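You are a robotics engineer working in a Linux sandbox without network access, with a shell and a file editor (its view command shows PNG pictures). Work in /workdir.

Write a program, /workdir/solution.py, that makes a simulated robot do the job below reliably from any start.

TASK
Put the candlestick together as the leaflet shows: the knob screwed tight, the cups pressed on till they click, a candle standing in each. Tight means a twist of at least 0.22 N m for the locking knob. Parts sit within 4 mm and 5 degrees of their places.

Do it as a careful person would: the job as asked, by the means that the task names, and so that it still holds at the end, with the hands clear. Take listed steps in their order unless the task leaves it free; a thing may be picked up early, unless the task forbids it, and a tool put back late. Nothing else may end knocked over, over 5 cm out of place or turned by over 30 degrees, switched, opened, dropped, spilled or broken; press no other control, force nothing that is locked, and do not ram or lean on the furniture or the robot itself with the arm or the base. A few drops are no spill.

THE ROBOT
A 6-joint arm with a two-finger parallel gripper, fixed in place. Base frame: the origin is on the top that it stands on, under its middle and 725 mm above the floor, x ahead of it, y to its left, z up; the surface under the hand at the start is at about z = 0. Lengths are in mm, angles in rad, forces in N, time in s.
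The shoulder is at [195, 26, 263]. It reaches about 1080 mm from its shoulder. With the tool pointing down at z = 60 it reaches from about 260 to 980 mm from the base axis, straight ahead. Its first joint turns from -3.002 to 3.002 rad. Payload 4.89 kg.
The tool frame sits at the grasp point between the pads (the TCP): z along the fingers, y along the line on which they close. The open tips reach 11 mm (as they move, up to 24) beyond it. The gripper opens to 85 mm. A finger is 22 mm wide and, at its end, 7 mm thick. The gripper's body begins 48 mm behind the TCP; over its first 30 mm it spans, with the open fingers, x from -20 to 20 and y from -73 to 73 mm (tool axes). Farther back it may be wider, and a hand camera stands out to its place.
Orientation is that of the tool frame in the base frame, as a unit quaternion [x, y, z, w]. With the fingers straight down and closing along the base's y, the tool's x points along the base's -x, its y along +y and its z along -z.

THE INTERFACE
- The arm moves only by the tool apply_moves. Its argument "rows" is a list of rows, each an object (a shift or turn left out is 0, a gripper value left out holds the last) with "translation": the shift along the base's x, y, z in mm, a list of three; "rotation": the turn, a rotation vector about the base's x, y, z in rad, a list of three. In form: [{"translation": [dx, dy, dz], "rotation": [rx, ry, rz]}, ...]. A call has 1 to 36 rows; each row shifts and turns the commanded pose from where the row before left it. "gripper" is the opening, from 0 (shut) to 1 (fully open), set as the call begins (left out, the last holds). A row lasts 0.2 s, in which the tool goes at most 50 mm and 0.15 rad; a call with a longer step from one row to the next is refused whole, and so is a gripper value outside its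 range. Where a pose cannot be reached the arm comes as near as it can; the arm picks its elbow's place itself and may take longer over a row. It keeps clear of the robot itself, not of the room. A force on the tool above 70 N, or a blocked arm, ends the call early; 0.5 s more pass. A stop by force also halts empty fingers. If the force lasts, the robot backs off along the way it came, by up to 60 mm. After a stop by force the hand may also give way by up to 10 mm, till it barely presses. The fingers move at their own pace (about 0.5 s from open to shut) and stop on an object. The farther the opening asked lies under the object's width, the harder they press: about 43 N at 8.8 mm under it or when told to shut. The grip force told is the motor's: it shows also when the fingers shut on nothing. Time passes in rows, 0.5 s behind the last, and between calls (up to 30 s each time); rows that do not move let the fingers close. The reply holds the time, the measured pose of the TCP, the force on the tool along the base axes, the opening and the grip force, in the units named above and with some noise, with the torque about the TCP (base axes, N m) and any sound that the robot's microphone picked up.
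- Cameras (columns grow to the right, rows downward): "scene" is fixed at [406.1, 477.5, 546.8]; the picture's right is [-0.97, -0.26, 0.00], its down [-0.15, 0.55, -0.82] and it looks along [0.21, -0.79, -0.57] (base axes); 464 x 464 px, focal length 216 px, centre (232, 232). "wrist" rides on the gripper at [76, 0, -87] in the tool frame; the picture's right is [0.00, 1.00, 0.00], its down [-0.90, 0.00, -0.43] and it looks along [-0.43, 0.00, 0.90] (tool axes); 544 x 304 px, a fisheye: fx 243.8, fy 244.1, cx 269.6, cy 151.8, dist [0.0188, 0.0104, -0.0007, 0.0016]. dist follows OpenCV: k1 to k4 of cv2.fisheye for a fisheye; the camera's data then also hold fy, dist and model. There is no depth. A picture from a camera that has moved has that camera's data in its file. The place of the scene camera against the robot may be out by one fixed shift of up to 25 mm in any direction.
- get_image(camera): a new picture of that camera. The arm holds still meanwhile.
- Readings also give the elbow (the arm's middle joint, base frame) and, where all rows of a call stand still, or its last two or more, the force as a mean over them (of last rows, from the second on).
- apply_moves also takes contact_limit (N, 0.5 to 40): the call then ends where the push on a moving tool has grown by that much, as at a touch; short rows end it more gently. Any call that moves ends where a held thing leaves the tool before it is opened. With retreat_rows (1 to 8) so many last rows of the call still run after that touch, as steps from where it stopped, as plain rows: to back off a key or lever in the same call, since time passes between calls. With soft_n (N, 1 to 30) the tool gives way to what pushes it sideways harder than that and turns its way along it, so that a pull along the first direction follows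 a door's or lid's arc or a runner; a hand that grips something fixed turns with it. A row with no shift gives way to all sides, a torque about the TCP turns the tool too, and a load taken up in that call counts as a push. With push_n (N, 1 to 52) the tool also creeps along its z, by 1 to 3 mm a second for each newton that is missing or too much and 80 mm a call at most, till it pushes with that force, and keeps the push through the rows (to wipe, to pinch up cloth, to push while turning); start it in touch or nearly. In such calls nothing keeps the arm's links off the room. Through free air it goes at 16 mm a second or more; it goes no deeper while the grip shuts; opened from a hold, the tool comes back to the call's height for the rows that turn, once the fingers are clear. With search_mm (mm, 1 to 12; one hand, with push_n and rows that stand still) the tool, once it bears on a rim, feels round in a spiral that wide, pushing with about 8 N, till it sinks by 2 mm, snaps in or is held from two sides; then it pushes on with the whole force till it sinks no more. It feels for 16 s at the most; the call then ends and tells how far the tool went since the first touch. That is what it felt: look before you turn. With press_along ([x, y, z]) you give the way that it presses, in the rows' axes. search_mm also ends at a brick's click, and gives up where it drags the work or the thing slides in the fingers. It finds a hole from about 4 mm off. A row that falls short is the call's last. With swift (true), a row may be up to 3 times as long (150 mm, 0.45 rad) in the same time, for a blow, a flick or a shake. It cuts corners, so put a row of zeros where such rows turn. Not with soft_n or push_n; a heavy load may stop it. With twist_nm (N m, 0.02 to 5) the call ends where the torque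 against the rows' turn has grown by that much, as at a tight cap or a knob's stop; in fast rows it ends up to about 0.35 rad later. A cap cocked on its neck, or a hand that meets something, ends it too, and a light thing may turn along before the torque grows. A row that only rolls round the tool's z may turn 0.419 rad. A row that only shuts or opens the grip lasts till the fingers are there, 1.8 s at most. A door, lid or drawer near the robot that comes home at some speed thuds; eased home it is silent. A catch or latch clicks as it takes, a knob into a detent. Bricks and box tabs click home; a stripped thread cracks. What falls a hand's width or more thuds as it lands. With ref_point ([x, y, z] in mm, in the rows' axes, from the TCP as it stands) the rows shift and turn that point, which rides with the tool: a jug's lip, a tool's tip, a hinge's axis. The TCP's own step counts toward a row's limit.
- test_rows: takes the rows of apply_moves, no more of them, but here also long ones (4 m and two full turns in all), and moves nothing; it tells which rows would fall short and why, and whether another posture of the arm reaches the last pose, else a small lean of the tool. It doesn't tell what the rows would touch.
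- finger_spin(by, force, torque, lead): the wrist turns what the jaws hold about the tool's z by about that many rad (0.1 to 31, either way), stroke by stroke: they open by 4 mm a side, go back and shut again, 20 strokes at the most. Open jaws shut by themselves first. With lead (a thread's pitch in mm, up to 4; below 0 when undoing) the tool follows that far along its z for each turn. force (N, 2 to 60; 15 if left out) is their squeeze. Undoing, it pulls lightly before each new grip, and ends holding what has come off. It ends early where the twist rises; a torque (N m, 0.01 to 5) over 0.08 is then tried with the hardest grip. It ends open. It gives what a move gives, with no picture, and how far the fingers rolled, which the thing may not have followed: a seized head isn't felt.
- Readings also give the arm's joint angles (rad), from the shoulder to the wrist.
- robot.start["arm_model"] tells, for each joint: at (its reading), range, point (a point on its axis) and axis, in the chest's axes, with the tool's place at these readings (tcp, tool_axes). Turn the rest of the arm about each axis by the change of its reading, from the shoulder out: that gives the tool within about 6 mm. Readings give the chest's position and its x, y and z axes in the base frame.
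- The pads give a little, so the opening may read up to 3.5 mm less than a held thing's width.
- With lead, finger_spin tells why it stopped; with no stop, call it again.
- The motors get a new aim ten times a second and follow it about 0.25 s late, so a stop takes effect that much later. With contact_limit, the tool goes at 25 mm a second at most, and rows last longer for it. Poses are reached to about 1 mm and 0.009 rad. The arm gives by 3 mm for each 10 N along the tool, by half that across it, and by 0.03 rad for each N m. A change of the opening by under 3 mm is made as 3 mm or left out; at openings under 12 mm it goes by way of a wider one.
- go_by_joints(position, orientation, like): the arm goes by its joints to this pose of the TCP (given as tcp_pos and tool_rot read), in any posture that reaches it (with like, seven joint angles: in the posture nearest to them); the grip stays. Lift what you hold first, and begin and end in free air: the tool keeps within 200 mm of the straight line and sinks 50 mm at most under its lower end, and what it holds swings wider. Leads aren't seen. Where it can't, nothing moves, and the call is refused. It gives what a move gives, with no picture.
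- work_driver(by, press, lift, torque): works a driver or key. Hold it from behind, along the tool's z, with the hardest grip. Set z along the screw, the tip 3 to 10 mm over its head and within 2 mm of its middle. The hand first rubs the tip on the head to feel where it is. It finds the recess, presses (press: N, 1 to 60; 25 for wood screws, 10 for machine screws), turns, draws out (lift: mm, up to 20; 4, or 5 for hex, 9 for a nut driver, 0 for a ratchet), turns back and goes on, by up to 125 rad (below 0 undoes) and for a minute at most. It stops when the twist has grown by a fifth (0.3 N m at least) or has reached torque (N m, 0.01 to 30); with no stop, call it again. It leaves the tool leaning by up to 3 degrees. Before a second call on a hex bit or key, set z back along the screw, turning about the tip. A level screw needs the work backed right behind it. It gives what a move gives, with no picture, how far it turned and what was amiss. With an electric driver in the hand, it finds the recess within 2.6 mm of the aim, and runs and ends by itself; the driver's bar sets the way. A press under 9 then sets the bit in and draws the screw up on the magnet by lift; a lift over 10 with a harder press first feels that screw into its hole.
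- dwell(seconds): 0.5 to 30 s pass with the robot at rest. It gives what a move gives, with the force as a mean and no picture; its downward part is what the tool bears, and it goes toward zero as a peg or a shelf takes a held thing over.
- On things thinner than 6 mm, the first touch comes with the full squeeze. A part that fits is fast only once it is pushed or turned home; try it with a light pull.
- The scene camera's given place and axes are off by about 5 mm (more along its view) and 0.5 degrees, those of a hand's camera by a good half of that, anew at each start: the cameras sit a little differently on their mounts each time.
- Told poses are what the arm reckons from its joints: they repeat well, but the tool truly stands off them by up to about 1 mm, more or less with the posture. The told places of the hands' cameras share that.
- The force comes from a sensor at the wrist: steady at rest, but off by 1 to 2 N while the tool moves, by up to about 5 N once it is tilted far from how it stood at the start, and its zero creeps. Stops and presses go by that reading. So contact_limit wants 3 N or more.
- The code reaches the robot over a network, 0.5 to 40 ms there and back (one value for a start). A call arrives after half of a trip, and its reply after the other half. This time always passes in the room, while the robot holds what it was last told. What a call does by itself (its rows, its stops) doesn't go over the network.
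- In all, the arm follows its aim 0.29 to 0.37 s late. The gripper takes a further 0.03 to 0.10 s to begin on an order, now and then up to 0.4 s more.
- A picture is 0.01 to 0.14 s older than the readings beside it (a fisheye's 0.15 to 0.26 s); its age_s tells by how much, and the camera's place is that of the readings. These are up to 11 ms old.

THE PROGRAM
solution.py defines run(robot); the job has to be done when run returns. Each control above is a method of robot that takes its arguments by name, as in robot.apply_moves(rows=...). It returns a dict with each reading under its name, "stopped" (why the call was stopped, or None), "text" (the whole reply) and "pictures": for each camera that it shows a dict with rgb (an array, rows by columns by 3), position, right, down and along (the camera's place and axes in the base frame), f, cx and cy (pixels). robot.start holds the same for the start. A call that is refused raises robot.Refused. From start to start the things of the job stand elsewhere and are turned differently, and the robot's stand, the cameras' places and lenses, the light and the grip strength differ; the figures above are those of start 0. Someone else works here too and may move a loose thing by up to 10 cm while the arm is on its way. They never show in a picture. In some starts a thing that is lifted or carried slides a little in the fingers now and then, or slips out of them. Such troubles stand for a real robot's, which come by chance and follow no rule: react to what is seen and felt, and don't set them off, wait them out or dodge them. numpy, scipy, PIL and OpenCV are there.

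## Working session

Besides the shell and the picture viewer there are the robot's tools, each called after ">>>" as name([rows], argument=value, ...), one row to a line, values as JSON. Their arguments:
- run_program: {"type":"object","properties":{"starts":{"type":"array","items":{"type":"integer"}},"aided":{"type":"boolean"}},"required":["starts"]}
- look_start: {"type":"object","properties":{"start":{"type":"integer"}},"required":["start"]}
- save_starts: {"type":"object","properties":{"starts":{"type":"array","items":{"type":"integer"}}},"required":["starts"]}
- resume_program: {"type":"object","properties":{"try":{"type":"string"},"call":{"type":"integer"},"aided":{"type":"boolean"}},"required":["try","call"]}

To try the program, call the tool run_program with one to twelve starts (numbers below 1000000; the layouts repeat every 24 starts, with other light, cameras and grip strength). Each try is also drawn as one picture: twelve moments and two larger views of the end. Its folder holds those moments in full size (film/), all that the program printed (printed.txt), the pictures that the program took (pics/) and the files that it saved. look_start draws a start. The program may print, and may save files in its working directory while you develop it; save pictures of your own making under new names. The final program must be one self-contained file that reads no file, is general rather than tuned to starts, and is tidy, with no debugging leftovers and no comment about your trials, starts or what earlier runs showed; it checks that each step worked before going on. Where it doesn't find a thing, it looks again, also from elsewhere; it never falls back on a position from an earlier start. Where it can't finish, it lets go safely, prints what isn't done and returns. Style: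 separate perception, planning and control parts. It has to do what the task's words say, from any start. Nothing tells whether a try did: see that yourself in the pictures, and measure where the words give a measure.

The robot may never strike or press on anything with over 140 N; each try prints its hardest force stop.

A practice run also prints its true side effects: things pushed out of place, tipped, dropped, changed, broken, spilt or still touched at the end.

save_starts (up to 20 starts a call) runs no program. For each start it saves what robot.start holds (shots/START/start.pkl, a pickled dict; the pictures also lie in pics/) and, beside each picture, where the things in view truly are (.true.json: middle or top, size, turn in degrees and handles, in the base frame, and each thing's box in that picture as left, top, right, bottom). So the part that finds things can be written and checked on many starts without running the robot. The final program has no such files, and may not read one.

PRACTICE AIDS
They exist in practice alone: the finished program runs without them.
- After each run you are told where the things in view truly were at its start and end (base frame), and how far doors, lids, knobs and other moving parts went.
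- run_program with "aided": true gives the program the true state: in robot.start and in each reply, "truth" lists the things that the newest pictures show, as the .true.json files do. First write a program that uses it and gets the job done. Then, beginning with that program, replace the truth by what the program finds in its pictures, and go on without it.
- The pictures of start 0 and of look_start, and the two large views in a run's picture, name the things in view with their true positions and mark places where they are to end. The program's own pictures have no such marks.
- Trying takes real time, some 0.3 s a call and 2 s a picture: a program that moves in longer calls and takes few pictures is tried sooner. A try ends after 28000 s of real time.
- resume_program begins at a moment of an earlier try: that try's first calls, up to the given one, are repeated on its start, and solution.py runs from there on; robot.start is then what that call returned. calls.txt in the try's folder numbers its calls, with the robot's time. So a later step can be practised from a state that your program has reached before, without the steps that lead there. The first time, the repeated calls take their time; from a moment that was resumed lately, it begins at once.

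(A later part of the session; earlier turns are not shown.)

```bash
cd /workdir; cat src/k_job.py
```

```text
# ======================================================================================
# Control: the job
# ======================================================================================

THREAD_PITCH = 1.25
TIGHT = 0.3             # N m, with some to spare over the 0.22 asked
PATIENCE = 36           # steps for each kind of part; one that fails counts twice


class Job:
    """Mounts the parts one by one, in the leaflet's order."""

    def __init__(self, robot):
        self.world = World()
        self.hand = Hand(robot, self.world)
        self.scout = Scout(self.hand, self.world)
        self.failed_grips = []
        self.entangled = False      # True after a setback, until the hand has come clear
        self.missing = None         # a part that has to be looked for

    def run(self):
        self.persist(self.scout.survey, 'the table could not be surveyed')
        for kind in KINDS:
            self.mount_all(kind)
        self.persist(self.inspect, 'the candlestick could not be checked')
        self.mount_all(CANDLES)

    def attempt(self, step, *arguments):
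        """Take a step, after coming clear of the last setback; False if it meets with a new one."""
        try:
            if self.entangled:
                self.entangled = False
                self.come_clear()
            step(*arguments)
        except (Setback, self.hand.robot.Refused) as setback:
            print(f'Setback: {setback}.')
            note('SETBACK', setback)  #DEV
            self.entangled = True
            if isinstance(setback, Lost):
                self.missing = setback.part
        return not self.entangled

    def persist(self, step, failure):
        if not any(self.attempt(step) for _ in range(3)):
            raise Failure(failure)

    def come_clear(self):
        hand = self.hand
        hand.relieve()
        if not hand.held:
            hand.open_to(min(hand.width + 12, 55))
        if hand.pose[2, 3] < 200:
            hand.feel(backed(hand.pose, 0, 25 * bool(hand.held)), limit=15)
            hand.feel(backed(hand.pose, 50), limit=15)

    def mount_all(self, kind):
        patience = PATIENCE
        while self.world.free_seats(kind):
            if patience <= 0:
                raise Failure(f'too much went wrong with the {kind.name}s')
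            patience -= 1 if self.attempt(self.advance, kind) else 2

    def advance(self, kind):
        """Do the next thing for this kind: search, or fetch a part and mount it or put it down better."""
        hand, loose = self.hand, self.world.loose_parts(kind)
        if self.missing:
            part, self.missing = self.missing, None
            self.search(part.kind, part.middle)
        elif not hand.held and not loose:
            self.search(kind)
        elif not hand.held:
            self.fetch(loose[0])
        if hand.held and not self.mount():
            self.put_down()

    def search(self, kind, near=None):
        if not any(self.scout.search(kind, place) for place in (near, None, None)):
            raise Failure(f'no loose {kind.name} was found')

    def fetch(self, part):
        """Take a loose part in hand; if it is hemmed in, take a neighbour instead or shove it clear."""
        hand, world = self.hand, self.world
        if self.pick(part):
            return
        near = world.neighbours(part, 150)
        shoves = [] if near and plan_picks(world, part, hand.pose, near) else plan_shoves(world, part, hand.pose)
        note('hemmed in', len(near), len(shoves))  #DEV
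        if shoves:
            self.shove(part, shoves)
        elif not any(self.pick(other) for other in near):
            world.forget(part)
            world.loose.append(part)
            part.sure = False
            raise Setback(f'there is no way to grip the {part.kind.name}')

    def shove(self, part, ways):
        hand = self.hand
        above, behind, through, _ = ways[hand.travel(ways, opening=0)]
        part.sure = False
        if not hand.feel(behind, limit=6):
            hand.feel(through, limit=7)
            shift = (hand.pose[:3, 3] - behind[:3, 3]) * [1, 1, 0]
            part.pose = shifted(part.pose, unit(shift) * max(norm(shift) - RUN_UP, 0))
            note('shoved', shift)  #DEV
            hand.move(shifted(hand.pose, -4 * unit(shift)))
        hand.feel(backed(hand.pose, STANDOFF), limit=15)

    def pick(self, part):
        """Take a loose part in hand; False if there is no way to grip it."""
        hand, world, kind = self.hand, self.world, part.kind
        examined = False
        for _ in range(5):
            if not part.sure:
                examined = True
                if not self.scout.examine(part):
                    raise Lost(part, 'is not where it was')
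            picks = [pick for pick in plan_picks(world, part, hand.pose)
                     if sum(alike(pick.tool, tool, 8) for tool in self.failed_grips) < 2]
            if not picks and examined:
                return False
            if not picks:
                part.sure = False
                continue
            pick = picks[hand.travel([pick.way for pick in picks], picks[0].grip.width + SPARE)]
            fit = fit_resting(kind, part.pose, [hand.look()], world.solids(part))
            moved = carry(fit.pose, kind.shape.middle) - part.middle
            note('pick', kind.name, pick.grip.family, round(pick.cost), fit.quality, moved, part.middle)  #DEV
            if fit.quality < SURE and not (examined and fit.quality > 0.3):
                part.sure = False
                continue
            if fit.quality >= SURE:
                part.pose = fit.pose if kind.shape.period or tilt_of(part.pose) > 0.3 else shifted(part.pose, moved)
            if norm(moved) < 6 or fit.quality < SURE:
                self.grip(part, pick)
                return True
        raise Setback(f'the {kind.name} could not be seen well')

    def grip(self, part, pick):
        hand, tool = self.hand, part.pose @ pick.grip.pose
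        self.failed_grips.append(tool)
        part.sure = False
        if abs(hand.width - pick.grip.width - SPARE) > 3:
            hand.open_to(pick.grip.width + SPARE)
        hand.feel(backed(tool, STANDOFF - 15), tool, limit=7)
        note('at grip', hand.pose[:3, 3] - tool[:3, 3])  #DEV
        if norm(hand.pose[:3, 3] - tool[:3, 3]) > 3.5:
            raise Setback(f'the fingers met something on their way to the {part.kind.name}')
        if not hand.close_on(pick.grip.width):
            raise Setback(f'the grip on the {part.kind.name} is {hand.width:.0f} mm wide')
        self.failed_grips.pop()
        self.world.forget(part)
        held = inverse(pick.grip.pose)
        held[:3, 3] += (tool[:3, 3] - hand.pose[:3, 3]) @ tool[:3, :3] * [1, 0, 1]
        hand.held, hand.held_width = Part(part.kind, held), hand.width
        hand.move(backed(hand.pose, 0, pick.lift), backed(hand.pose, 40, pick.lift), step=16)

    def measure_held(self, view):
        held, shape = self.hand.held, self.hand.held.kind.shape
        fit = fit_held(shape, held.pose, view)
        if fit.quality < 0.8:
            fit = either_way_up(shape, fit, lambda guess: fit_held(shape, guess, view), 0.1)
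        note('held', held.kind.name, fit.quality, carry(fit.pose, held.kind.shape.middle) - held.middle, np.degrees(turn_vector(fit.pose[:3, :3] @ held.pose[:3, :3].T)))  #DEV
        if fit.quality > LIKELY:
            held.pose = fit.pose
        view.own_parts.append((shape, view.tool @ held.pose))

    def measure_carrier(self, kind, index, view):
        """Measure what a part is to be mounted on; False if the whole candlestick may have moved."""
        world, place = self.world, (kind.carrier, index if kind.carrier else 0)
        shape, pose = world.placed(*place)
        fit = fit_in_place(shape, pose, [view], world.candlestick(place))
        note('carrier', index, fit.quality, (inverse(pose) @ fit.pose)[:3, 3], np.degrees(turn_vector(pose[:3, :3].T @ fit.pose[:3, :3])))  #DEV
        if fit.quality < LIKELY:
            return False
        if kind.carrier is None:
            world.foot = fit.pose
            return fit.quality > SURE
        former = world.seat(kind, index)
        world.mounted[place] = inverse(world.foot) @ fit.pose
        return fit.quality > SURE and alike(former, world.seat(kind, index), 4)

    def mount(self):
        """Mount the held part; False if that cannot be done in this grip."""
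        hand, world, kind = self.hand, self.world, self.hand.held.kind
        foot_checked, tries = False, 0
        for _ in range(7):
            placings = plan_mounts(world, kind, hand.held.pose, hand.held_width, hand.pose)
            if not placings or tries == 3:
                break
            placing = placings[hand.travel([placing.way for placing in placings])]
            view, planned = hand.look(), hand.held.pose
            self.measure_held(view)
            if not self.measure_carrier(kind, placing.index, view) and not foot_checked:
                foot_checked = True
                self.scout.find_foot_again()
                continue
            tool = aligned(placing.tool, hand.held.pose, world.seat(kind, placing.index), not kind.shape.period)
            if norm(tool[:3, 3] - placing.tool[:3, 3]) > 5 or angle_between(planned[:3, 2], hand.held.pose[:3, 2]) > deg(4):
                continue
            seat = world.seat(kind, placing.index)
            if self.insert(kind, tool, bearing(tool[:3, 0]) + deg(60) * tries) and self.fasten(kind, seat):
                self.release(kind, placing.index, seat)
                return True
            tries += 1
            hand.relieve()
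            hand.move(backed(hand.pose, 0, tool[2, 3] + kind.hover - hand.pose[2, 3]), step=16)
        return False

    def insert(self, kind, tool, heading):
        """Lower the held part onto its seat; if it meets the rim, try both ways along a heading. True if it is in."""
        hand = self.hand

        def height():
            return hand.pose[2, 3] - tool[2, 3]

        hand.clicked = False
        for aim in (shifted(tool, aside * level(heading)) for aside in (0, 2.2, -2.2)):
            hand.move(backed(aim, 0, kind.entry + 5), step=16, settle=1)
            touched = hand.feel(backed(aim, 0, -8), limit=5, step=4)
            note('insert', kind.name, height(), hand.pose[:2, 3] - tool[:2, 3], hand.load)  #DEV
            before = np.inf
            while kind.slack - 1.5 < height() < before - 1.5:
                before = height()
                hand.feel(backed(hand.pose, 0, -8 - before), limit=max(15 - hand.load[2], 5), step=2)
                note('pushed', height(), hand.pose[:2, 3] - tool[:2, 3], hand.load)  #DEV
                hand.relieve()
            if height() < kind.slack:
                return bool(touched) and height() > -7 and norm(hand.pose[:2, 3] - tool[:2, 3]) < 5
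            hand.move(backed(hand.pose, 0, kind.entry + 5 - height()))
        return False

    def fasten(self, kind, seat):
        """Make the inserted part fast; False if it is still loose in the fingers."""
        return self.screw(seat) if kind is KNOBS else self.press() if kind is CUPS else True

    def release(self, kind, index, seat):
        """Let go of a mounted part; one that only its weight holds is then looked at."""
        hand, world = self.hand, self.world
        world.mounted[kind, index] = inverse(world.foot) @ seat
        hand.open_to(hand.held_width + SPARE)
        hand.move(backed(hand.pose, STANDOFF), step=25, settle=2)
        if kind in (ARMS, CANDLES) and not self.scout.confirm(kind, index, [hand.look()]):
            raise Setback(f'the {kind.name} does not sit right')

    def press(self):
        """Press the cup down, harder each time, until it clicks; if it does not, try it with a light pull."""
        hand = self.hand
        for force in (25, 31, 37):
            hand.feel(backed(hand.pose, 0, -GIVE[2] * force - 6), limit=force, step=1.5)
            hand.relieve()
            if hand.clicked:
                return True
        holds = hand.feel(backed(hand.pose, 0, 7), limit=6, step=1.5)
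        hand.relieve()
        return bool(holds)

    def screw(self, seat):
        """Screw the knob on and tighten it; if it binds above its seat, take it off again."""
        hand, knob, width = self.hand, self.hand.held, self.hand.held_width
        self.run_down()
        for _ in range(8):
            stopped = hand.call('finger_spin', by=12, force=20, torque=TIGHT, lead=THREAD_PITCH)
            height = (hand.pose @ knob.pose)[2, 3] - seat[2, 3]
            note('knob', height)  #DEV
            if stopped and 'torque asked' in stopped:
                if abs(height) < 4.5:
                    return True
                break
        for _ in range(3):
            if abs(hand.width - width) > 3:
                hand.call('finger_spin', by=-31, force=30, torque=2 * TIGHT, lead=-THREAD_PITCH)
        if abs(hand.width - width) > 3:
            self.world.loose.insert(0, Part(KNOBS, seat, sure=False))
            raise Setback('the knob did not go tight')
        hand.held = knob
        return False

    def run_down(self):
        """Turn the inserted knob in long strokes until it resists; ends with open fingers round it."""
        hand, lead = self.hand, THREAD_PITCH / (2 * np.pi)
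        centre, height = (hand.pose @ hand.held.pose)[:3, 3], hand.pose[2, 3] - 2.4 * lead
        poses = [shifted(turned(hand.pose, -angle * UP, centre), -(lead * angle + min(angle, 1.0)) * UP)
                 for angle in np.arange(0, 2.5, 0.14)]
        resisted = hand.run(rows_through(poses), twist_nm=0.12)
        for stroke in range(10):
            hand.open_to(hand.held_width + 12)
            if resisted:
                return
            tool = frame(pointing_down(facing(centre) + 2.65), (*centre[:2], height - 5.3 * lead * stroke))
            back = Posture(hand.pose).roll + 2.65
            hand.run(rows_through([turned(hand.pose, share * back * UP) for share in (0, 0.5, 1)], angle=0.41))
            hand.move(tool)
            resisted = not hand.close_on(hand.held_width) or hand.run(
                [{'translation': [0, 0, -0.41 * lead], 'rotation': [0, 0, -0.41]}] * 13, twist_nm=0.1)
        hand.open_to(hand.held_width + 12)

    def put_down(self):
        """Set the held part on the table, upright if possible, to grip it anew."""
        hand, world, kind = self.hand, self.world, self.hand.held.kind
        places = free_places(world)
        for attempt in range(3):
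            planned = hand.held.pose
            placings = plan_put_downs(world, kind, planned, hand.held_width, hand.pose, places, np.inf)
            if not placings:
                raise Setback(f'there is no place to put the {kind.name} down')
            placing = placings[hand.travel([placing.way for placing in placings])]
            self.measure_held(hand.look())
            if angle_between(planned[:3, 2], hand.held.pose[:3, 2]) < deg(5):
                break
        target = placing.tool @ planned
        tool = aligned(placing.tool, hand.held.pose, target, not kind.shape.period)
        hand.move(backed(tool, 0, 14), step=20, settle=1)
        hand.feel(backed(tool, 0, -12), limit=4, step=2)
        note('put down', kind.name, np.degrees(tilt_of(target)), hand.pose[:3, 3] - tool[:3, 3])  #DEV
        hand.open_to(hand.held_width + SPARE)
        world.loose.insert(0, Part(kind, levelled(kind.shape, target), sure=tilt_of(target) < 0.1))
        hand.move(backed(hand.pose, STANDOFF), step=20)

    def inspect(self):
        """Look at the finished candlestick; a candle that does not stand in its cup counts as loose again."""
        world = self.world
        views = self.scout.views_round(world.foot[:3, 3] + 130 * UP, 330, floor=225)
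        for index in range(len(CANDLES.seats)):
            if (CANDLES, index) in world.mounted:
                self.scout.confirm(CANDLES, index, views)

    def withdraw(self):
        """Set down anything that is still held, and take the hand up and clear."""
        hand = self.hand
        if hand.held:
            self.put_down()
        hand.travel([[within_reach(shifted(hand.pose, max(height - hand.pose[2, 3], 0) * UP))] for height in (330, 260)])

    def finish(self):
        self.persist(self.withdraw, 'the hand could not be taken clear')

    def left_to_do(self):
        return [f'{len(self.world.free_seats(kind))} {kind.name}(s)' for kind in KINDS if self.world.free_seats(kind)]


def run(robot):
    robot = spy(robot)  #DEV
    job = Job(robot)
    for step in (job.run, job.finish):
        try:
            step()
        except Exception as error:      # whatever it is, the hand should still let go and come clear
            print(f'Stopped: {error}.')
            import traceback; traceback.print_exc()  #DEV
    left = job.left_to_do()
    print(f'Not mounted: {", ".join(left)}.' if left else 'The candlestick is put together.')
```

>>> run_program(starts=[287,293,303,305,308,311,314,319], aided=true)

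```text
start 287: the program ran to its end; ended at 492 s after 285 calls; force stops 0; side effects: pressed on shelter with the arm or base; picture: runs/031_start287/film.png
truly, at the start (base frame, mm): candlestick foot middle [265.0, -399.0, 57.0], turned 178.0 degrees; candlestick arm middle [432.0, -125.0, 40.0], turned -29.0 degrees; taper candle middle [391.0, -607.0, 54.0], turned -92.0 degrees; candlestick arm middle [411.0, -161.0, 40.0], turned -29.0 degrees; taper candle middle [389.0, -657.0, 54.0], turned -92.0 degrees; candlestick arm middle [390.0, -198.0, 40.0], turned -29.0 degrees; taper candle middle [387.0, -707.0, 54.0], turned -92.0 degrees; candlestick arm middle [370.0, -235.0, 40.0], turned -29.0 degrees; taper candle middle [386.0, -757.0, 54.0], turned -92.0 degrees; candle cup middle [197.0, -558.0, 18.0], turned 85.0 degrees; candle cup middle [198.0, -636.0, 18.0], turned 106.0 degrees; candle cup middle [177.0, -728.0, 18.0], turned -32.0 degrees; candle cup middle [435.0, -852.0, 18.0], turned -76.0 degrees; locking knob middle [299.0, -521.0, 20.0], turned -14.0 degrees; leaflet middle [569.0, -518.0, 133.0], turned -83.0 degrees; arm holder middle [400.0, -179.0, 11.0], turned -119.0 degrees
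truly, at the end (base frame, mm): candlestick foot middle [265.0, -399.0, 57.0], turned 178.0 degrees; candlestick arm middle [267.0, -335.0, 85.0], turned 88.0 degrees; taper candle middle [391.0, -607.0, 54.0], turned -92.0 degrees; candlestick arm middle [200.0, -398.0, 85.0], turned 178.0 degrees; taper candle middle [389.0, -657.0, 54.0], turned -92.0 degrees; candlestick arm middle [330.0, -401.0, 85.0], turned -2.0 degrees; taper candle middle [387.0, -707.0, 54.0], turned -92.0 degrees; candlestick arm middle [263.0, -464.0, 85.0], turned -92.0 degrees; taper candle middle [386.0, -757.0, 54.0], turned -92.0 degrees; candle cup middle [197.0, -558.0, 18.0], turned 85.0 degrees; candle cup middle [198.0, -636.0, 18.0], turned 106.0 degrees; candle cup middle [177.0, -728.0, 18.0], turned -32.0 degrees; candle cup middle [435.0, -852.0, 18.0], turned -76.0 degrees; locking knob middle [491.0, -10.0, 19.0], turned 77.0 degrees; arm holder middle [399.0, -183.0, 11.0], turned -121.0 degrees; wax jug middle [648.0, 101.0, 60.0], turned 70.0 degrees
line 1956, in advance
    self.fetch(loose[0])
    ~~~~~~~~~~^^^^^^^^^^
  File "solution.py", line 1967, in fetch
    if self.pick(part):
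       ~~~~~~~~~^^^^^^
  File "solution.py", line 1999, in pick
    if not self.scout.examine(part):
           ~~~~~~~~~~~~~~~~~~^^^^^^
  File "solution.py", line 2296, in _examine
    r=_ex(self,part); T=self.hand.robot.truth
  File "solution.py", line 1845, in examine
    views = self.views_round(part.middle, 230, self.twists[0])
  File "solution.py", line 1698, in views_round
    return [self.view(target, facing(target) + side + twist, lean, distance, floor) for side, lean in sides]
            ~~~~~~~~~^^^^^^^^^^^^^^^^^^^^^^^^^^^^^^^^^^^^^^^^^^^^^^^^^^^^^^^^^^^^^^
  File "solution.py", line 1684, in view
    hand.travel([[pose] for pose in poses], opening)
    ~~~~~~~~~~~^^^^^^^^^^^^^^^^^^^^^^^^^^^^^^^^^^^^^
  File "solution.py", line 1631, in travel
    self.follow(route, opening)
    ~~~~~~~~~~~^^^^^^^^^^^^^^^^
  File "solution.py", line 1645, in follow
    raise Failure('the arm keeps meeting things that it does not see') from None
<run_path>.Failure: the arm keeps meeting things that it does not see
Stopped: the arm keeps meeting things that it does not see.
Traceback (most recent call last):
  File "solution.py", line 2230, in run
    step()
    ~~~~^^
  File "solution.py", line 2219, in finish
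    self.persist(self.withdraw, 'the hand could not be taken clear')
    ~~~~~~~~~~~~^^^^^^^^^^^^^^^^^^^^^^^^^^^^^^^^^^^^^^^^^^^^^^^^^^^^
  File "solution.py", line 1928, in persist
    if not any(self.attempt(step) for _ in range(3)):
           ~~~^^^^^^^^^^^^^^^^^^^^^^^^^^^^^^^^^^^^^^
  File "solution.py", line 1928, in <genexpr>
    if not any(self.attempt(step) for _ in range(3)):
               ~~~~~~~~~~~~^^^^^^
  File "solution.py", line 1918, in attempt
    step(*arguments)
    ~~~~^^^^^^^^^^^^
  File "solution.py", line 2216, in withdraw
    hand.travel([[within_reach(shifted(hand.pose, max(height - hand.pose[2, 3], 0) * UP))] for height in (330, 260)])
    ~~~~~~~~~~~^^^^^^^^^^^^^^^^^^^^^^^^^^^^^^^^^^^^^^^^^^^^^^^^^^^^^^^^^^^^^^^^^^^^^^^^^^^^^^^^^^^^^^^^^^^^^^^^^^^^^^
  File "solution.py", line 1631, in travel
    self.follow(route, opening)
    ~~~~~~~~~~~^^^^^^^^^^^^^^^^
  File "solution.py", line 1645, in follow
    raise Failure('the arm keeps meeting things that it does not see') from None
<run_path>.Failure: the arm keeps meeting things that it does not see
Not mounted: 1 knob(s), 4 cup(s), 4 candle(s).

start 293: the program ran to its end; ended at 759 s after 499 calls; force stops 0; side effects: none; picture: runs/031_start293/film.png
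truly, at the start (base frame, mm): candlestick foot middle [292.0, -449.0, 57.0], turned 4.0 degrees; candlestick arm middle [300.0, -131.0, 40.0], turned -6.0 degrees; taper candle middle [379.0, -581.0, 54.0], turned -92.0 degrees; candlestick arm middle [295.0, -173.0, 40.0], turned -6.0 degrees; taper candle middle [377.0, -631.0, 54.0], turned -92.0 degrees; candlestick arm middle [291.0, -214.0, 40.0], turned -6.0 degrees; taper candle middle [376.0, -681.0, 54.0], turned -92.0 degrees; candlestick arm middle [287.0, -256.0, 40.0], turned -6.0 degrees; taper candle middle [375.0, -731.0, 54.0], turned -92.0 degrees; candle cup middle [272.0, -765.0, 18.0], turned 21.0 degrees; candle cup middle [98.0, -570.0, 18.0], turned 159.0 degrees; candle cup middle [118.0, -468.0, 18.0], turned 109.0 degrees; candle cup middle [188.0, -821.0, 17.0], turned 64.0 degrees; locking knob middle [330.0, -5.0, 20.0], turned 84.0 degrees; leaflet middle [495.0, -327.0, 133.0], turned -90.0 degrees; arm holder middle [293.0, -194.0, 11.0], turned -96.0 degrees
truly, at the end (base frame, mm): candlestick foot middle [292.0, -449.0, 57.0], turned 4.0 degrees; candlestick arm middle [110.0, -740.0, 5.0], turned -133.0 degrees; taper candle middle [379.0, -581.0, 54.0], turned -92.0 degrees; candlestick arm middle [227.0, -454.0, 85.0], turned -176.0 degrees; taper candle middle [377.0, -631.0, 54.0], turned -92.0 degrees; candlestick arm middle [357.0, -445.0, 85.0], turned 4.0 degrees; taper candle middle [376.0, -681.0, 54.0], turned -92.0 degrees; candlestick arm middle [297.0, -514.0, 85.0], turned -86.0 degrees; taper candle middle [375.0, -731.0, 54.0], turned -92.0 degrees; candle cup middle [272.0, -765.0, 18.0], turned 21.0 degrees; candle cup middle [98.0, -570.0, 18.0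], turned 159.0 degrees; candle cup middle [118.0, -468.0, 18.0], turned 109.0 degrees; candle cup middle [160.0, -281.0, 18.0], turned -10.0 degrees; locking knob middle [330.0, -5.0, 20.0], turned 84.0 degrees; cup holder middle [233.0, -692.0, 12.0], turned -97.0 degrees; candle holder middle [377.0, -656.0, 14.0], turned -92.0 degrees
Setback: the arm slipped out of the fingers.
Setback: the arm slipped out of the fingers.
Setback: there is no way to grip the arm.
Setback: there is no way to grip the arm.
Setback: there is no way to grip the arm.
Setback: there is no way to grip the arm.
Setback: there is no way to grip the arm.
Setback: there is no way to grip the arm.
Setback: there is no way to grip the arm.
Setback: there is no way to grip the arm.
Setback: there is no way to grip the arm.
Setback: there is no way to grip the arm.
Setback: there is no way to grip the arm.
Setback: there is no way to grip the arm.
Setback: there is no way to grip the arm.
Setback: there is no way to grip the arm.
Setback: there is no way to grip the arm.
Setback: there is no way to grip the arm.
Setback: there is no way to grip the arm.
Setback: there is no way to grip the arm.
Setback: there is no way to grip the arm.
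Setback: there is no way to grip the arm.
Setback: there is no way to grip the arm.
Setback: there is no way to grip the arm.
Setback: there is no way to grip the arm.
Setback: there is no way to grip the arm.
Stopped: too much went wrong with the arms.
Traceback (most recent call last):
  File "solution.py", line 2230, in run
    step()
    ~~~~^^
  File "solution.py", line 1908, in run
    self.mount_all(kind)
    ~~~~~~~~~~~~~~^^^^^^
  File "solution.py", line 1944, in mount_all
    raise Failure(f'too much went wrong with the {kind.name}s')
<run_path>.Failure: too much went wrong with the arms
Not mounted: 1 arm(s), 1 knob(s), 4 cup(s), 4 candle(s).

start 303: the program ran to its end; ended at 1092 s after 629 calls; force stops 0; side effects: none; picture: runs/031_start303/film.png
truly, at the start (base frame, mm): candlestick foot middle [554.0, -349.0, 57.0], turned -9.0 degrees; candlestick arm middle [849.0, -327.0, 40.0], turned -110.0 degrees; taper candle middle [258.0, -350.0, 54.0], turned 178.0 degrees; candlestick arm middle [810.0, -312.0, 40.0], turned -110.0 degrees; taper candle middle [208.0, -348.0, 54.0], turned 178.0 degrees; candlestick arm middle [770.0, -298.0, 40.0], turned -110.0 degrees; taper candle middle [158.0, -346.0, 54.0], turned 178.0 degrees; candlestick arm middle [731.0, -283.0, 40.0], turned -110.0 degrees; taper candle middle [108.0, -344.0, 54.0], turned 178.0 degrees; candle cup middle [420.0, -193.0, 18.0], turned -80.0 degrees; candle cup middle [92.0, -450.0, 18.0], turned -45.0 degrees; candle cup middle [253.0, -188.0, 18.0], turned -62.0 degrees; candle cup middle [382.0, -351.0, 18.0], turned -43.0 degrees; locking knob middle [536.0, -182.0, 20.0], turned -163.0 degrees
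truly, at the end (base frame, mm): candlestick foot middle [554.0, -349.0, 57.0], turned -9.0 degrees; candlestick arm middle [617.0, -359.0, 86.0], turned -9.0 degrees; taper candle middle [572.0, -242.0, 166.0], turned -112.0 degrees; candlestick arm middle [564.0, -285.0, 86.0], turned 81.0 degrees; taper candle middle [538.0, -458.0, 165.0], turned -147.0 degrees; candlestick arm middle [490.0, -339.0, 86.0], turned 171.0 degrees; taper candle middle [446.0, -332.0, 166.0], turned 125.0 degrees; candlestick arm middle [544.0, -413.0, 85.0], turned -99.0 degrees; taper candle middle [-125.0, -121.0, 10.0], turned 128.0 degrees; candle cup middle [537.0, -457.0, 120.0], turned -120.0 degrees; candle cup middle [572.0, -242.0, 120.0], turned 111.0 degrees; candle cup middle [661.0, -366.0, 120.0], turned 33.0 degrees; candle cup middle [446.0, -331.0, 120.0], turned -52.0 degrees; locking knob middle [554.0, -349.0, 122.0], turned -166.0 degrees; arm holder middle [791.0, -305.0, 11.0], turned 159.0 degrees; leaflet middle [380.0, -610.0, 133.0], turned -176.0 degrees
Setback: the arm slipped out of the fingers.
Setback: the arm slipped out of the fingers.
Setback: the knob slipped out of the fingers.
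Setback: the candle slipped out of the fingers.
Setback: the candle slipped out of the fingers.
Setback: the candle slipped out of the fingers.
Setback: the fingers met something on their way to the candle.
Setback: the candle is not where it was.
Setback: the candle slipped out of the fingers.
Stopped: no loose candle was found.
Traceback (most recent call last):
  File "solution.py", line 2230, in run
    step()
    ~~~~^^
  File "solution.py", line 1908, in run
    self.mount_all(kind)
    ~~~~~~~~~~~~~~^^^^^^
  File "solution.py", line 1945, in mount_all
    patience -= 1 if self.attempt(self.advance, kind) else 2
                     ~~~~~~~~~~~~^^^^^^^^^^^^^^^^^^^^
  File "solution.py", line 1918, in attempt
    step(*arguments)
    ~~~~^^^^^^^^^^^^
  File "solution.py", line 1952, in advance
    self.search(part.kind, part.middle)
    ~~~~~~~~~~~^^^^^^^^^^^^^^^^^^^^^^^^
  File "solution.py", line 1962, in search
    raise Failure(f'no loose {kind.name} was found')
<run_path>.Failure: no loose candle was found
Not mounted: 1 candle(s).

start 305: the program ran to its end; ended at 1241 s after 741 calls; force stops 0; side effects: none; picture: runs/031_start305/film.png
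truly, at the start (base frame, mm): candlestick foot middle [220.0, -399.0, 57.0], turned -87.0 degrees; candlestick arm middle [337.0, -131.0, 40.0], turned -35.0 degrees; taper candle middle [328.0, -611.0, 54.0], turned -100.0 degrees; candlestick arm middle [313.0, -165.0, 40.0], turned -35.0 degrees; taper candle middle [319.0, -660.0, 54.0], turned -100.0 degrees; candlestick arm middle [289.0, -200.0, 40.0], turned -35.0 degrees; taper candle middle [310.0, -709.0, 54.0], turned -100.0 degrees; candlestick arm middle [264.0, -234.0, 40.0], turned -35.0 degrees; taper candle middle [300.0, -759.0, 54.0], turned -100.0 degrees; candle cup middle [416.0, -588.0, 18.0], turned 109.0 degrees; candle cup middle [242.0, -517.0, 18.0], turned 28.0 degrees; candle cup middle [76.0, -531.0, 18.0], turned -32.0 degrees; candle cup middle [112.0, -741.0, 18.0], turned -21.0 degrees; locking knob middle [40.0, -459.0, 20.0], turned -91.0 degrees; leaflet middle [544.0, -281.0, 133.0], turned -82.0 degrees; arm holder middle [300.0, -182.0, 11.0], turned -125.0 degrees
truly, at the end (base frame, mm): candlestick foot middle [221.0, -399.0, 57.0], turned -87.0 degrees; candlestick arm middle [218.0, -334.0, 85.0], turned 92.0 degrees; taper candle middle [329.0, -392.0, 166.0], turned -97.0 degrees; candlestick arm middle [156.0, -402.0, 85.0], turned -177.0 degrees; taper candle middle [227.0, -508.0, 166.0], turned -107.0 degrees; candlestick arm middle [224.0, -463.0, 86.0], turned -87.0 degrees; taper candle middle [111.0, -405.0, 165.0], turned -161.0 degrees; candlestick arm middle [285.0, -395.0, 86.0], turned 3.0 degrees; taper candle middle [217.0, -288.0, 165.0], turned -119.0 degrees; candle cup middle [111.0, -404.0, 120.0], turned 42.0 degrees; candle cup middle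 [329.0, -392.0, 120.0], turned 28.0 degrees; candle cup middle [227.0, -508.0, 120.0], turned -43.0 degrees; candle cup middle [217.0, -289.0, 120.0], turned 117.0 degrees; locking knob middle [220.0, -399.0, 122.0], turned -96.0 degrees; arm holder middle [300.0, -182.0, 11.0], turned -125.0 degrees; leaflet middle [544.0, -281.0, 133.0], turned -82.0 degrees
Setback: the cup slipped out of the fingers.
Setback: the cup slipped out of the fingers.
Setback: the cup slipped out of the fingers.
Setback: the cup slipped out of the fingers.
Setback: the cup slipped out of the fingers.
Setback: the candle slipped out of the fingers.
Setback: the candle slipped out of the fingers.
Setback: the candle slipped out of the fingers.
The candlestick is put together.

start 308: the program ran to its end; ended at 1905 s after 1069 calls; force stops 0; side effects: none; picture: runs/031_start308/film.png
truly, at the start (base frame, mm): candlestick foot middle [605.0, -97.0, 57.0], turned 108.0 degrees; candlestick arm middle [873.0, -203.0, 40.0], turned -102.0 degrees; taper candle middle [386.0, -375.0, 54.0], turned 163.0 degrees; candlestick arm middle [832.0, -195.0, 40.0], turned -102.0 degrees; taper candle middle [338.0, -361.0, 54.0], turned 163.0 degrees; candlestick arm middle [791.0, -186.0, 40.0], turned -102.0 degrees; taper candle middle [290.0, -346.0, 54.0], turned 163.0 degrees; candlestick arm middle [750.0, -178.0, 40.0], turned -102.0 degrees; taper candle middle [243.0, -332.0, 54.0], turned 163.0 degrees; candle cup middle [146.0, -361.0, 18.0], turned -136.0 degrees; candle cup middle [525.0, -303.0, 18.0], turned -78.0 degrees; candle cup middle [145.0, -277.0, 18.0], turned 70.0 degrees; candle cup middle [462.0, -297.0, 18.0], turned -120.0 degrees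; locking knob middle [539.0, -233.0, 20.0], turned -105.0 degrees; candle holder middle [314.0, -353.0, 14.0], turned 163.0 degrees; cup holder middle [290.0, -215.0, 12.0], turned 180.0 degrees
truly, at the end (base frame, mm): candlestick foot middle [605.0, -96.0, 57.0], turned 108.0 degrees; candlestick arm middle [586.0, -35.0, 85.0], turned 108.0 degrees; taper candle middle [640.0, -200.0, 166.0], turned -166.0 degrees; candlestick arm middle [626.0, -158.0, 86.0], turned -72.0 degrees; taper candle middle [502.0, -132.0, 165.0], turned -164.0 degrees; candlestick arm middle [544.0, -117.0, 85.0], turned -161.0 degrees; taper candle middle [572.0, 8.0, 165.0], turned -133.0 degrees; candlestick arm middle [667.0, -77.0, 86.0], turned 18.0 degrees; taper candle middle [709.0, -63.0, 166.0], turned -133.0 degrees; candle cup middle [502.0, -131.0, 120.0], turned 131.0 degrees; candle cup middle [709.0, -63.0, 120.0], turned 122.0 degrees; candle cup middle [572.0, 8.0, 120.0], turned 165.0 degrees; candle cup middle [639.0, -200.0, 120.0], turned -90.0 degrees; locking knob middle [605.0, -96.0, 122.0], turned -78.0 degrees; arm holder middle [811.0, -190.0, 11.0], turned 169.0 degrees
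Setback: the arm slipped out of the fingers.
Setback: the arm slipped out of the fingers.
Setback: the arm slipped out of the fingers.
Setback: the arm slipped out of the fingers.
Setback: the arm slipped out of the fingers.
Setback: the arm slipped out of the fingers.
Setback: the arm slipped out of the fingers.
Setback: the grip on the arm is 21 mm wide.
Setback: the arm slipped out of the fingers.
Setback: the knob slipped out of the fingers.
Setback: the knob slipped out of the fingers.
Setback: the cup slipped out of the fingers.
Setback: the cup slipped out of the fingers.
Setback: the cup slipped out of the fingers.
Setback: the cup slipped out of the fingers.
Setback: the cup slipped out of the fingers.
Setback: the cup slipped out of the fingers.
Setback: the cup slipped out of the fingers.
Setback: the candle slipped out of the fingers.
The candlestick is put together.

start 311: the program ran to its end; ended at 1697 s after 975 calls; force stops 0; side effects: pressed on shelter with the arm or base; picture: runs/031_start311/film.png
truly, at the start (base frame, mm): candlestick foot middle [265.0, -399.0, 57.0], turned 178.0 degrees; candlestick arm middle [432.0, -125.0, 40.0], turned -29.0 degrees; taper candle middle [391.0, -607.0, 54.0], turned -92.0 degrees; candlestick arm middle [411.0, -161.0, 40.0], turned -29.0 degrees; taper candle middle [389.0, -657.0, 54.0], turned -92.0 degrees; candlestick arm middle [390.0, -198.0, 40.0], turned -29.0 degrees; taper candle middle [387.0, -707.0, 54.0], turned -92.0 degrees; candlestick arm middle [370.0, -235.0, 40.0], turned -29.0 degrees; taper candle middle [386.0, -757.0, 54.0], turned -92.0 degrees; candle cup middle [197.0, -558.0, 18.0], turned 85.0 degrees; candle cup middle [198.0, -636.0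, 18.0], turned 106.0 degrees; candle cup middle [177.0, -728.0, 18.0], turned -32.0 degrees; candle cup middle [435.0, -852.0, 18.0], turned -76.0 degrees; locking knob middle [299.0, -521.0, 20.0], turned -14.0 degrees; arm holder middle [400.0, -179.0, 11.0], turned -119.0 degrees; leaflet middle [569.0, -518.0, 133.0], turned -83.0 degrees
truly, at the end (base frame, mm): candlestick foot middle [322.0, -324.0, 57.0], turned 179.0 degrees; candlestick arm middle [257.0, -324.0, 85.0], turned -180.0 degrees; taper candle middle [320.0, -434.0, 165.0], turned -108.0 degrees; candlestick arm middle [321.0, -389.0, 85.0], turned -92.0 degrees; taper candle middle [431.0, -328.0, 165.0], turned -78.0 degrees; candlestick arm middle [387.0, -326.0, 86.0], turned -2.0 degrees; taper candle middle [212.0, -325.0, 165.0], turned -108.0 degrees; candlestick arm middle [323.0, -260.0, 86.0], turned 89.0 degrees; taper candle middle [161.0, -490.0, 48.0], turned -152.0 degrees; candle cup middle [320.0, -434.0, 120.0], turned 81.0 degrees; candle cup middle [213.0, -325.0, 120.0], turned 151.0 degrees; candle cup middle [431.0, -328.0, 120.0], turned 27.0 degrees; candle cup middle [323.0, -215.0, 120.0], turned -16.0 degrees; locking knob middle [322.0, -324.0, 122.0], turned -25.0 degrees; cup holder middle [265.0, -710.0, 12.0], turned -90.0 degrees; candle holder middle [388.0, -682.0, 14.0], turned -92.0 degrees
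Setback: there is no free way for the arm.
Setback: the arm slipped out of the fingers.
Setback: the fingers met something on their way to the arm.
Setback: the fingers met something on their way to the arm.
Setback: the arm slipped out of the fingers.
Setback: the arm slipped out of the fingers.
Setback: the candle slipped out of the fingers.
Setback: the candle slipped out of the fingers.
Setback: the candle slipped out of the fingers.
Setback: a move fell short (stopped in row 18: the arm was blocked (upper arm on something outside); the commanded pose is now the measured one).
Setback: a move fell short (stopped in row 16: the arm was blocked (upper arm on something outside); the commanded pose is now the measured one).
Setback: a move fell short (stopped in row 16: the arm was blocked (upper arm on something outside); the commanded pose is now the measured one).
Stopped: the arm keeps meeting things that it does not see.
Traceback (most recent call last):
  File "solution.py", line 2230, in run
    step()
    ~~~~^^
  File "solution.py", line 1908, in run
    self.mount_all(kind)
    ~~~~~~~~~~~~~~^^^^^^
  File "solution.py", line 1945, in mount_all
    patience -= 1 if self.attempt(self.advance, kind) else 2
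                     ~~~~~~~~~~~~^^^^^^^^^^^^^^^^^^^^
  File "solution.py", line 1918, in attempt
    step(*arguments)
    ~~~~^^^^^^^^^^^^
  File "solution.py", line 1957, in advance
    if hand.held and not self.mount():
                         ~~~~~~~~~~^^
  File "solution.py", line 2074, in mount
    placing = placings[hand.travel([placing.way for placing in placings])]
                       ~~~~~~~~~~~^^^^^^^^^^^^^^^^^^^^^^^^^^^^^^^^^^^^^^^
  File "solution.py", line 1631, in travel
    self.follow(route, opening)
    ~~~~~~~~~~~^^^^^^^^^^^^^^^^
  File "solution.py", line 1645, in follow
    raise Failure('the arm keeps meeting things that it does not see') from None
<run_path>.Failure: the arm keeps meeting things that it does not see
Not mounted: 1 candle(s).

start 314: the program ran to its end; ended at 1112 s after 602 calls; force stops 0; side effects: none; picture: runs/031_start314/film.png
truly, at the start (base frame, mm): candlestick foot middle [530.0, -298.0, 57.0], turned 106.0 degrees; candlestick arm middle [841.0, -224.0, 40.0], turned -120.0 degrees; taper candle middle [385.0, -338.0, 54.0], turned 171.0 degrees; candlestick arm middle [804.0, -204.0, 40.0], turned -120.0 degrees; taper candle middle [336.0, -330.0, 54.0], turned 171.0 degrees; candlestick arm middle [768.0, -183.0, 40.0], turned -120.0 degrees; taper candle middle [287.0, -322.0, 54.0], turned 171.0 degrees; candlestick arm middle [731.0, -162.0, 40.0], turned -120.0 degrees; taper candle middle [237.0, -314.0, 54.0], turned 171.0 degrees; candle cup middle [168.0, -428.0, 18.0], turned 85.0 degrees; candle cup middle [578.0, -131.0, 18.0], turned 145.0 degrees; candle cup middle [453.0, -160.0, 18.0], turned 139.0 degrees; candle cup middle [298.0, -422.0, 18.0], turned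 23.0 degrees; locking knob middle [695.0, -428.0, 20.0], turned 2.0 degrees; candle holder middle [311.0, -326.0, 14.0], turned 171.0 degrees; cup holder middle [290.0, -215.0, 12.0], turned 180.0 degrees
truly, at the end (base frame, mm): candlestick foot middle [530.0, -298.0, 57.0], turned 106.0 degrees; candlestick arm middle [513.0, -236.0, 85.0], turned 105.0 degrees; taper candle middle [562.0, -403.0, 166.0], turned -173.0 degrees; candlestick arm middle [549.0, -360.0, 86.0], turned -73.0 degrees; taper candle middle [636.0, -269.0, 165.0], turned 178.0 degrees; candlestick arm middle [468.0, -316.0, 86.0], turned -163.0 degrees; taper candle middle [426.0, -329.0, 166.0], turned -173.0 degrees; candlestick arm middle [593.0, -281.0, 85.0], turned 16.0 degrees; taper candle middle [502.0, -193.0, 165.0], turned -143.0 degrees; candle cup middle [502.0, -193.0, 120.0], turned -9.0 degrees; candle cup middle [562.0, -403.0, 120.0], turned 86.0 degrees; candle cup middle [426.0, -329.0, 120.0], turned 111.0 degrees; candle cup middle [636.0, -269.0, 120.0], turned 144.0 degrees; locking knob middle [530.0, -298.0, 122.0], turned -46.0 degrees; leaflet middle [565.0, -575.0, 133.0], turned -180.0 degrees; candle holder middle [311.0, -326.0, 14.0], turned 171.0 degrees
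Setback: the arm slipped out of the fingers.
Setback: the arm slipped out of the fingers.
Setback: the arm slipped out of the fingers.
Setback: the arm slipped out of the fingers.
Setback: the arm slipped out of the fingers.
Setback: the cup slipped out of the fingers.
Setback: the cup slipped out of the fingers.
Setback: the candle slipped out of the fingers.
The candlestick is put together.

start 319: the program ran to its end; ended at 1336 s after 751 calls; force stops 0; side effects: none; picture: runs/031_start319/film.png
truly, at the start (base frame, mm): candlestick foot middle [327.0, -365.0, 57.0], turned -126.0 degrees; candlestick arm middle [361.0, -89.0, 40.0], turned -16.0 degrees; taper candle middle [402.0, -549.0, 54.0], turned -89.0 degrees; candlestick arm middle [350.0, -130.0, 40.0], turned -16.0 degrees; taper candle middle [403.0, -599.0, 54.0], turned -89.0 degrees; candlestick arm middle [339.0, -170.0, 40.0], turned -16.0 degrees; taper candle middle [404.0, -649.0, 54.0], turned -89.0 degrees; candlestick arm middle [327.0, -211.0, 40.0], turned -16.0 degrees; taper candle middle [404.0, -699.0, 54.0], turned -89.0 degrees; candle cup middle [107.0, -605.0, 18.0], turned -88.0 degrees; candle cup middle [89.0, -348.0, 18.0], turned -89.0 degrees; candle cup middle [184.0, -758.0, 18.0], turned -23.0 degrees; candle cup middle [370.0, -764.0, 18.0], turned 83.0 degrees; locking knob middle [155.0, -391.0, 20.0], turned 66.0 degrees; leaflet middle [572.0, -339.0, 133.0], turned -89.0 degrees; arm holder middle [344.0, -150.0, 11.0], turned -106.0 degrees
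truly, at the end (base frame, mm): candlestick foot middle [327.0, -366.0, 57.0], turned -125.0 degrees; candlestick arm middle [363.0, -313.0, 86.0], turned 56.0 degrees; taper candle middle [388.0, -276.0, 165.0], turned -78.0 degrees; candlestick arm middle [290.0, -419.0, 86.0], turned -125.0 degrees; taper candle middle [416.0, -429.0, 165.0], turned -78.0 degrees; candlestick arm middle [379.0, -403.0, 86.0], turned -35.0 degrees; taper candle middle [265.0, -456.0, 166.0], turned -94.0 degrees; candlestick arm middle [273.0, -329.0, 86.0], turned 145.0 degrees; taper candle middle [237.0, -305.0, 166.0], turned -81.0 degrees; candle cup middle [265.0, -456.0, 120.0], turned -93.0 degrees; candle cup middle [237.0, -304.0, 120.0], turned -79.0 degrees; candle cup middle [388.0, -276.0, 120.0], turned 92.0 degrees; candle cup middle [416.0, -429.0, 120.0], turned 57.0 degrees; locking knob middle [327.0, -366.0, 122.0], turned -113.0 degrees; leaflet middle [572.0, -339.0, 133.0], turned -89.0 degrees; arm holder middle [340.0, -148.0, 11.0], turned -107.0 degrees
Setback: the arm slipped out of the fingers.
Setback: the fingers met something on their way to the arm.
Setback: the fingers met something on their way to the arm.
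Setback: the grip on the arm is 26 mm wide.
Setback: the fingers met something on their way to the arm.
Setback: the fingers met something on their way to the arm.
Setback: the fingers met something on their way to the arm.
Setback: the grip on the arm is 26 mm wide.
Setback: the fingers met something on their way to the arm.
Setback: the fingers met something on their way to the arm.
Setback: the fingers met something on their way to the arm.
Setback: the grip on the arm is 21 mm wide.
Setback: the arm slipped out of the fingers.
Setback: the arm slipped out of the fingers.
Setback: the fingers met something on their way to the arm.
Setback: the cup slipped out of the fingers.
Setback: the cup slipped out of the fingers.
The candlestick is put together.
```

```bash
cd /workdir; grep -n "blocked" runs/031_start287/log.txt | cut -c1-420; echo; grep -n "blocked" runs/031_start311/log.txt | cut -c1-420; cat dev/seg.sh dev/nt.sh; ls runs/031_start287 | head -30
```

```text
349:[265] t=463.4 apply_moves 13 {'gripper': 0.16470588235294117} p=[445.2, -47.8, 185.3] R=[0.925, 0.256, 0.271, -0.075] q=[-0.869, -0.206] F=[-2.0, 1.3, 0.3] M=[-0.22, -0.21, -0.17] w=14.0 g=0.0 stopped=stopped in row 5: the arm was blocked (upper arm on something outside); the commanded pose is now the measured one the upper arm leant on something, up to 197 N | hardest press of base, trunk or arm so far: 196 N | 
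351:   # SETBACK a move fell short (stopped in row 5: the arm was blocked (upper arm on something outside); the commanded pose is now the measured one)
356:[271] t=472.9 apply_moves 18 {'gripper': 0.16470588235294117} p=[419.6, -63.1, 169.4] R=[0.925, 0.247, 0.278, -0.079] q=[-0.998, -0.237] F=[-2.2, 0.9, 1.0] M=[-0.19, -0.17, -0.15] w=14.0 g=0.2 stopped=stopped in row 4: the arm was blocked (upper arm on something outside); the commanded pose is now the measured one the upper arm leant on something, up to 848 N | hardest press of base, trunk or arm so far: 845 N | 
358:   # SETBACK a move fell short (stopped in row 4: the arm was blocked (upper arm on something outside); the commanded pose is now the measured one)
361:[275] t=480.2 apply_moves 11 {'contact_limit': 15} p=[399.6, -73.5, 157.1] R=[0.923, 0.252, 0.277, -0.085] q=[-1.093, -0.253] F=[-2.0, 0.9, 1.1] M=[-0.19, -0.18, -0.13] w=25.9 g=0.0 stopped=stopped in row 11: the arm was blocked; the commanded pose is now the measured one the upper arm leant on something, up to 521 N | hardest press of base, trunk or arm so far: 845 N | stops so far: 3 | stopped in row 11: the ar
363:[277] t=482.4 apply_moves 11 {'gripper': 0.16470588235294117} p=[399.2, -84.5, 163.8] R=[0.924, 0.25, 0.277, -0.085] q=[-1.115, -0.265] F=[-1.7, 1.2, 0.4] M=[-0.2, -0.14, -0.14] w=14.0 g=0.0 stopped=stopped in row 3: the arm was blocked (upper arm on something outside); the commanded pose is now the measured one the upper arm leant on something, up to 778 N | hardest press of base, trunk or arm so far: 845 N | st
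365:   # SETBACK a move fell short (stopped in row 3: the arm was blocked (upper arm on something outside); the commanded pose is now the measured one)
368:[281] t=488.1 apply_moves 11 {'contact_limit': 15} p=[391.3, -95.9, 166.7] R=[0.924, 0.248, 0.278, -0.091] q=[-1.168, -0.284] F=[-2.5, 0.9, 1.0] M=[-0.21, -0.21, -0.13] w=25.9 g=0.1 stopped=stopped in row 5: the arm was blocked (upper arm on something outside); the commanded pose is now the measured one the upper arm leant on something, up to 357 N | hardest press of base, trunk or arm so far: 845 N | stops so fa
370:[283] t=490.3 apply_moves 12 {'gripper': 0.16470588235294117} p=[391.5, -107.1, 173.6] R=[0.924, 0.248, 0.278, -0.09] q=[-1.185, -0.288] F=[-1.9, 0.9, 0.7] M=[-0.17, -0.14, -0.11] w=14.0 g=0.1 stopped=stopped in row 3: the arm was blocked (upper arm on something outside); the commanded pose is now the measured one the upper arm leant on something, up to 524 N | hardest press of base, trunk or arm so far: 845 N | 
372:[285] t=492.4 apply_moves 7 {} p=[391.8, -118.3, 183.4] R=[0.925, 0.246, 0.277, -0.089] q=[-1.201, -0.298] F=[-1.6, 1.2, 0.7] M=[-0.2, -0.11, -0.13] w=14.0 g=0.0 stopped=stopped in row 3: the arm was blocked (upper arm on something outside); the commanded pose is now the measured one the upper arm leant on something, up to 484 N | hardest press of base, trunk or arm so far: 845 N | stops so far: 7 | stopped in ro

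1217:[951] t=1640.4 apply_moves 21 {} p=[330.1, -254.3, 312.6] R=[0.398, 0.917, -0.002, 0.001] q=[-1.126, -0.311] F=[-0.2, -0.2, 0.7] M=[0.06, -0.04, -0.04] w=20.4 g=28.2 stopped=stopped in row 18: the arm was blocked (upper arm on something outside); the commanded pose is now the measured one the upper arm leant on something, up to 740 N | hardest press of base, trunk or arm so far: 731 N | stops so far: 1 | stopped
1220:   # SETBACK a move fell short (stopped in row 18: the arm was blocked (upper arm on something outside); the commanded pose is now the measured one)
1224:[957] t=1658.2 apply_moves 19 {} p=[330.3, -255.6, 312.8] R=[0.51, 0.86, -0.006, 0.002] q=[-1.122, -0.311] F=[-0.2, 0.8, 0.6] M=[-0.08, -0.02, -0.05] w=20.4 g=28.2 stopped=stopped in row 16: the arm was blocked (upper arm on something outside); the commanded pose is now the measured one the upper arm leant on something, up to 943 N | hardest press of base, trunk or arm so far: 935 N | stops so far: 2 | stopped i
1227:   # SETBACK a move fell short (stopped in row 16: the arm was blocked (upper arm on something outside); the commanded pose is now the measured one)
1229:[961] t=1671.2 apply_moves 19 {} p=[330.5, -252.9, 314.7] R=[0.282, 0.96, -0.002, 0.001] q=[-1.122, -0.314] F=[-0.1, 0.7, 1.0] M=[-0.05, 0.01, -0.03] w=20.4 g=27.4 stopped=stopped in row 16: the arm was blocked (upper arm on something outside); the commanded pose is now the measured one the upper arm leant on something, up to 909 N | hardest press of base, trunk or arm so far: 935 N | stops so far: 3 | stopped i
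1232:   # SETBACK a move fell short (stopped in row 16: the arm was blocked (upper arm on something outside); the commanded pose is now the measured one)
1234:[965] t=1683.8 apply_moves 19 {} p=[329.1, -257.3, 309.9] R=[0.614, 0.79, -0.005, -0.002] q=[-1.126, -0.302] F=[-0.3, -0.3, -0.9] M=[0.02, -0.03, -0.03] w=20.4 g=27.3 stopped=stopped in row 16: the arm was blocked (upper arm on something outside); the commanded pose is now the measured one the upper arm leant on something, up to 902 N | hardest press of base, trunk or arm so far: 935 N | stops so far: 4 | stoppe
#!/bin/bash
# seg.sh run from to [width]
D=/workdir/runs/$1
grep -v "\] test\|\] picture" $D/log.txt | awk -F'[][]' -v a=$2 -v b=$3 '/^\[/{n=$2} n>=a&&n<=b' | sed "s/apply_moves//; s/stopped=None//; s/; the commanded pose[^|]*//g; s/| hardest.*//; s/mean force.*\]//; s/the force on the tool changed by as much as was asked/TOUCH/g; s/'//g; s/\(gripper: 0\...\)[0-9]*/\1/; s/| stopped.*//" | sed "s/ R=\[[^]]*\]//" | cut -c1-${4:-210}
#!/bin/bash
# notes of a run, with the number of the call before each
D=/workdir/runs/$1
awk '/^\[/{n=$1} /^   #/{sub(/^   # /,""); print n, $0}' $D/log.txt | cut -c1-${2:-170}
calls.txt
film
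film.png
log.txt
pics
printed.txt
solution.py
start.pkl
v004.pkl
v007.pkl
v010.pkl
v013.pkl
v016.pkl
v019.pkl
v022.pkl
v025.pkl
v028.pkl
v034.pkl
v039.pkl
v042.pkl
v053.pkl
v056.pkl
v059.pkl
v062.pkl
v065.pkl
v068.pkl
v071.pkl
v077.pkl
v082.pkl
v085.pkl
```

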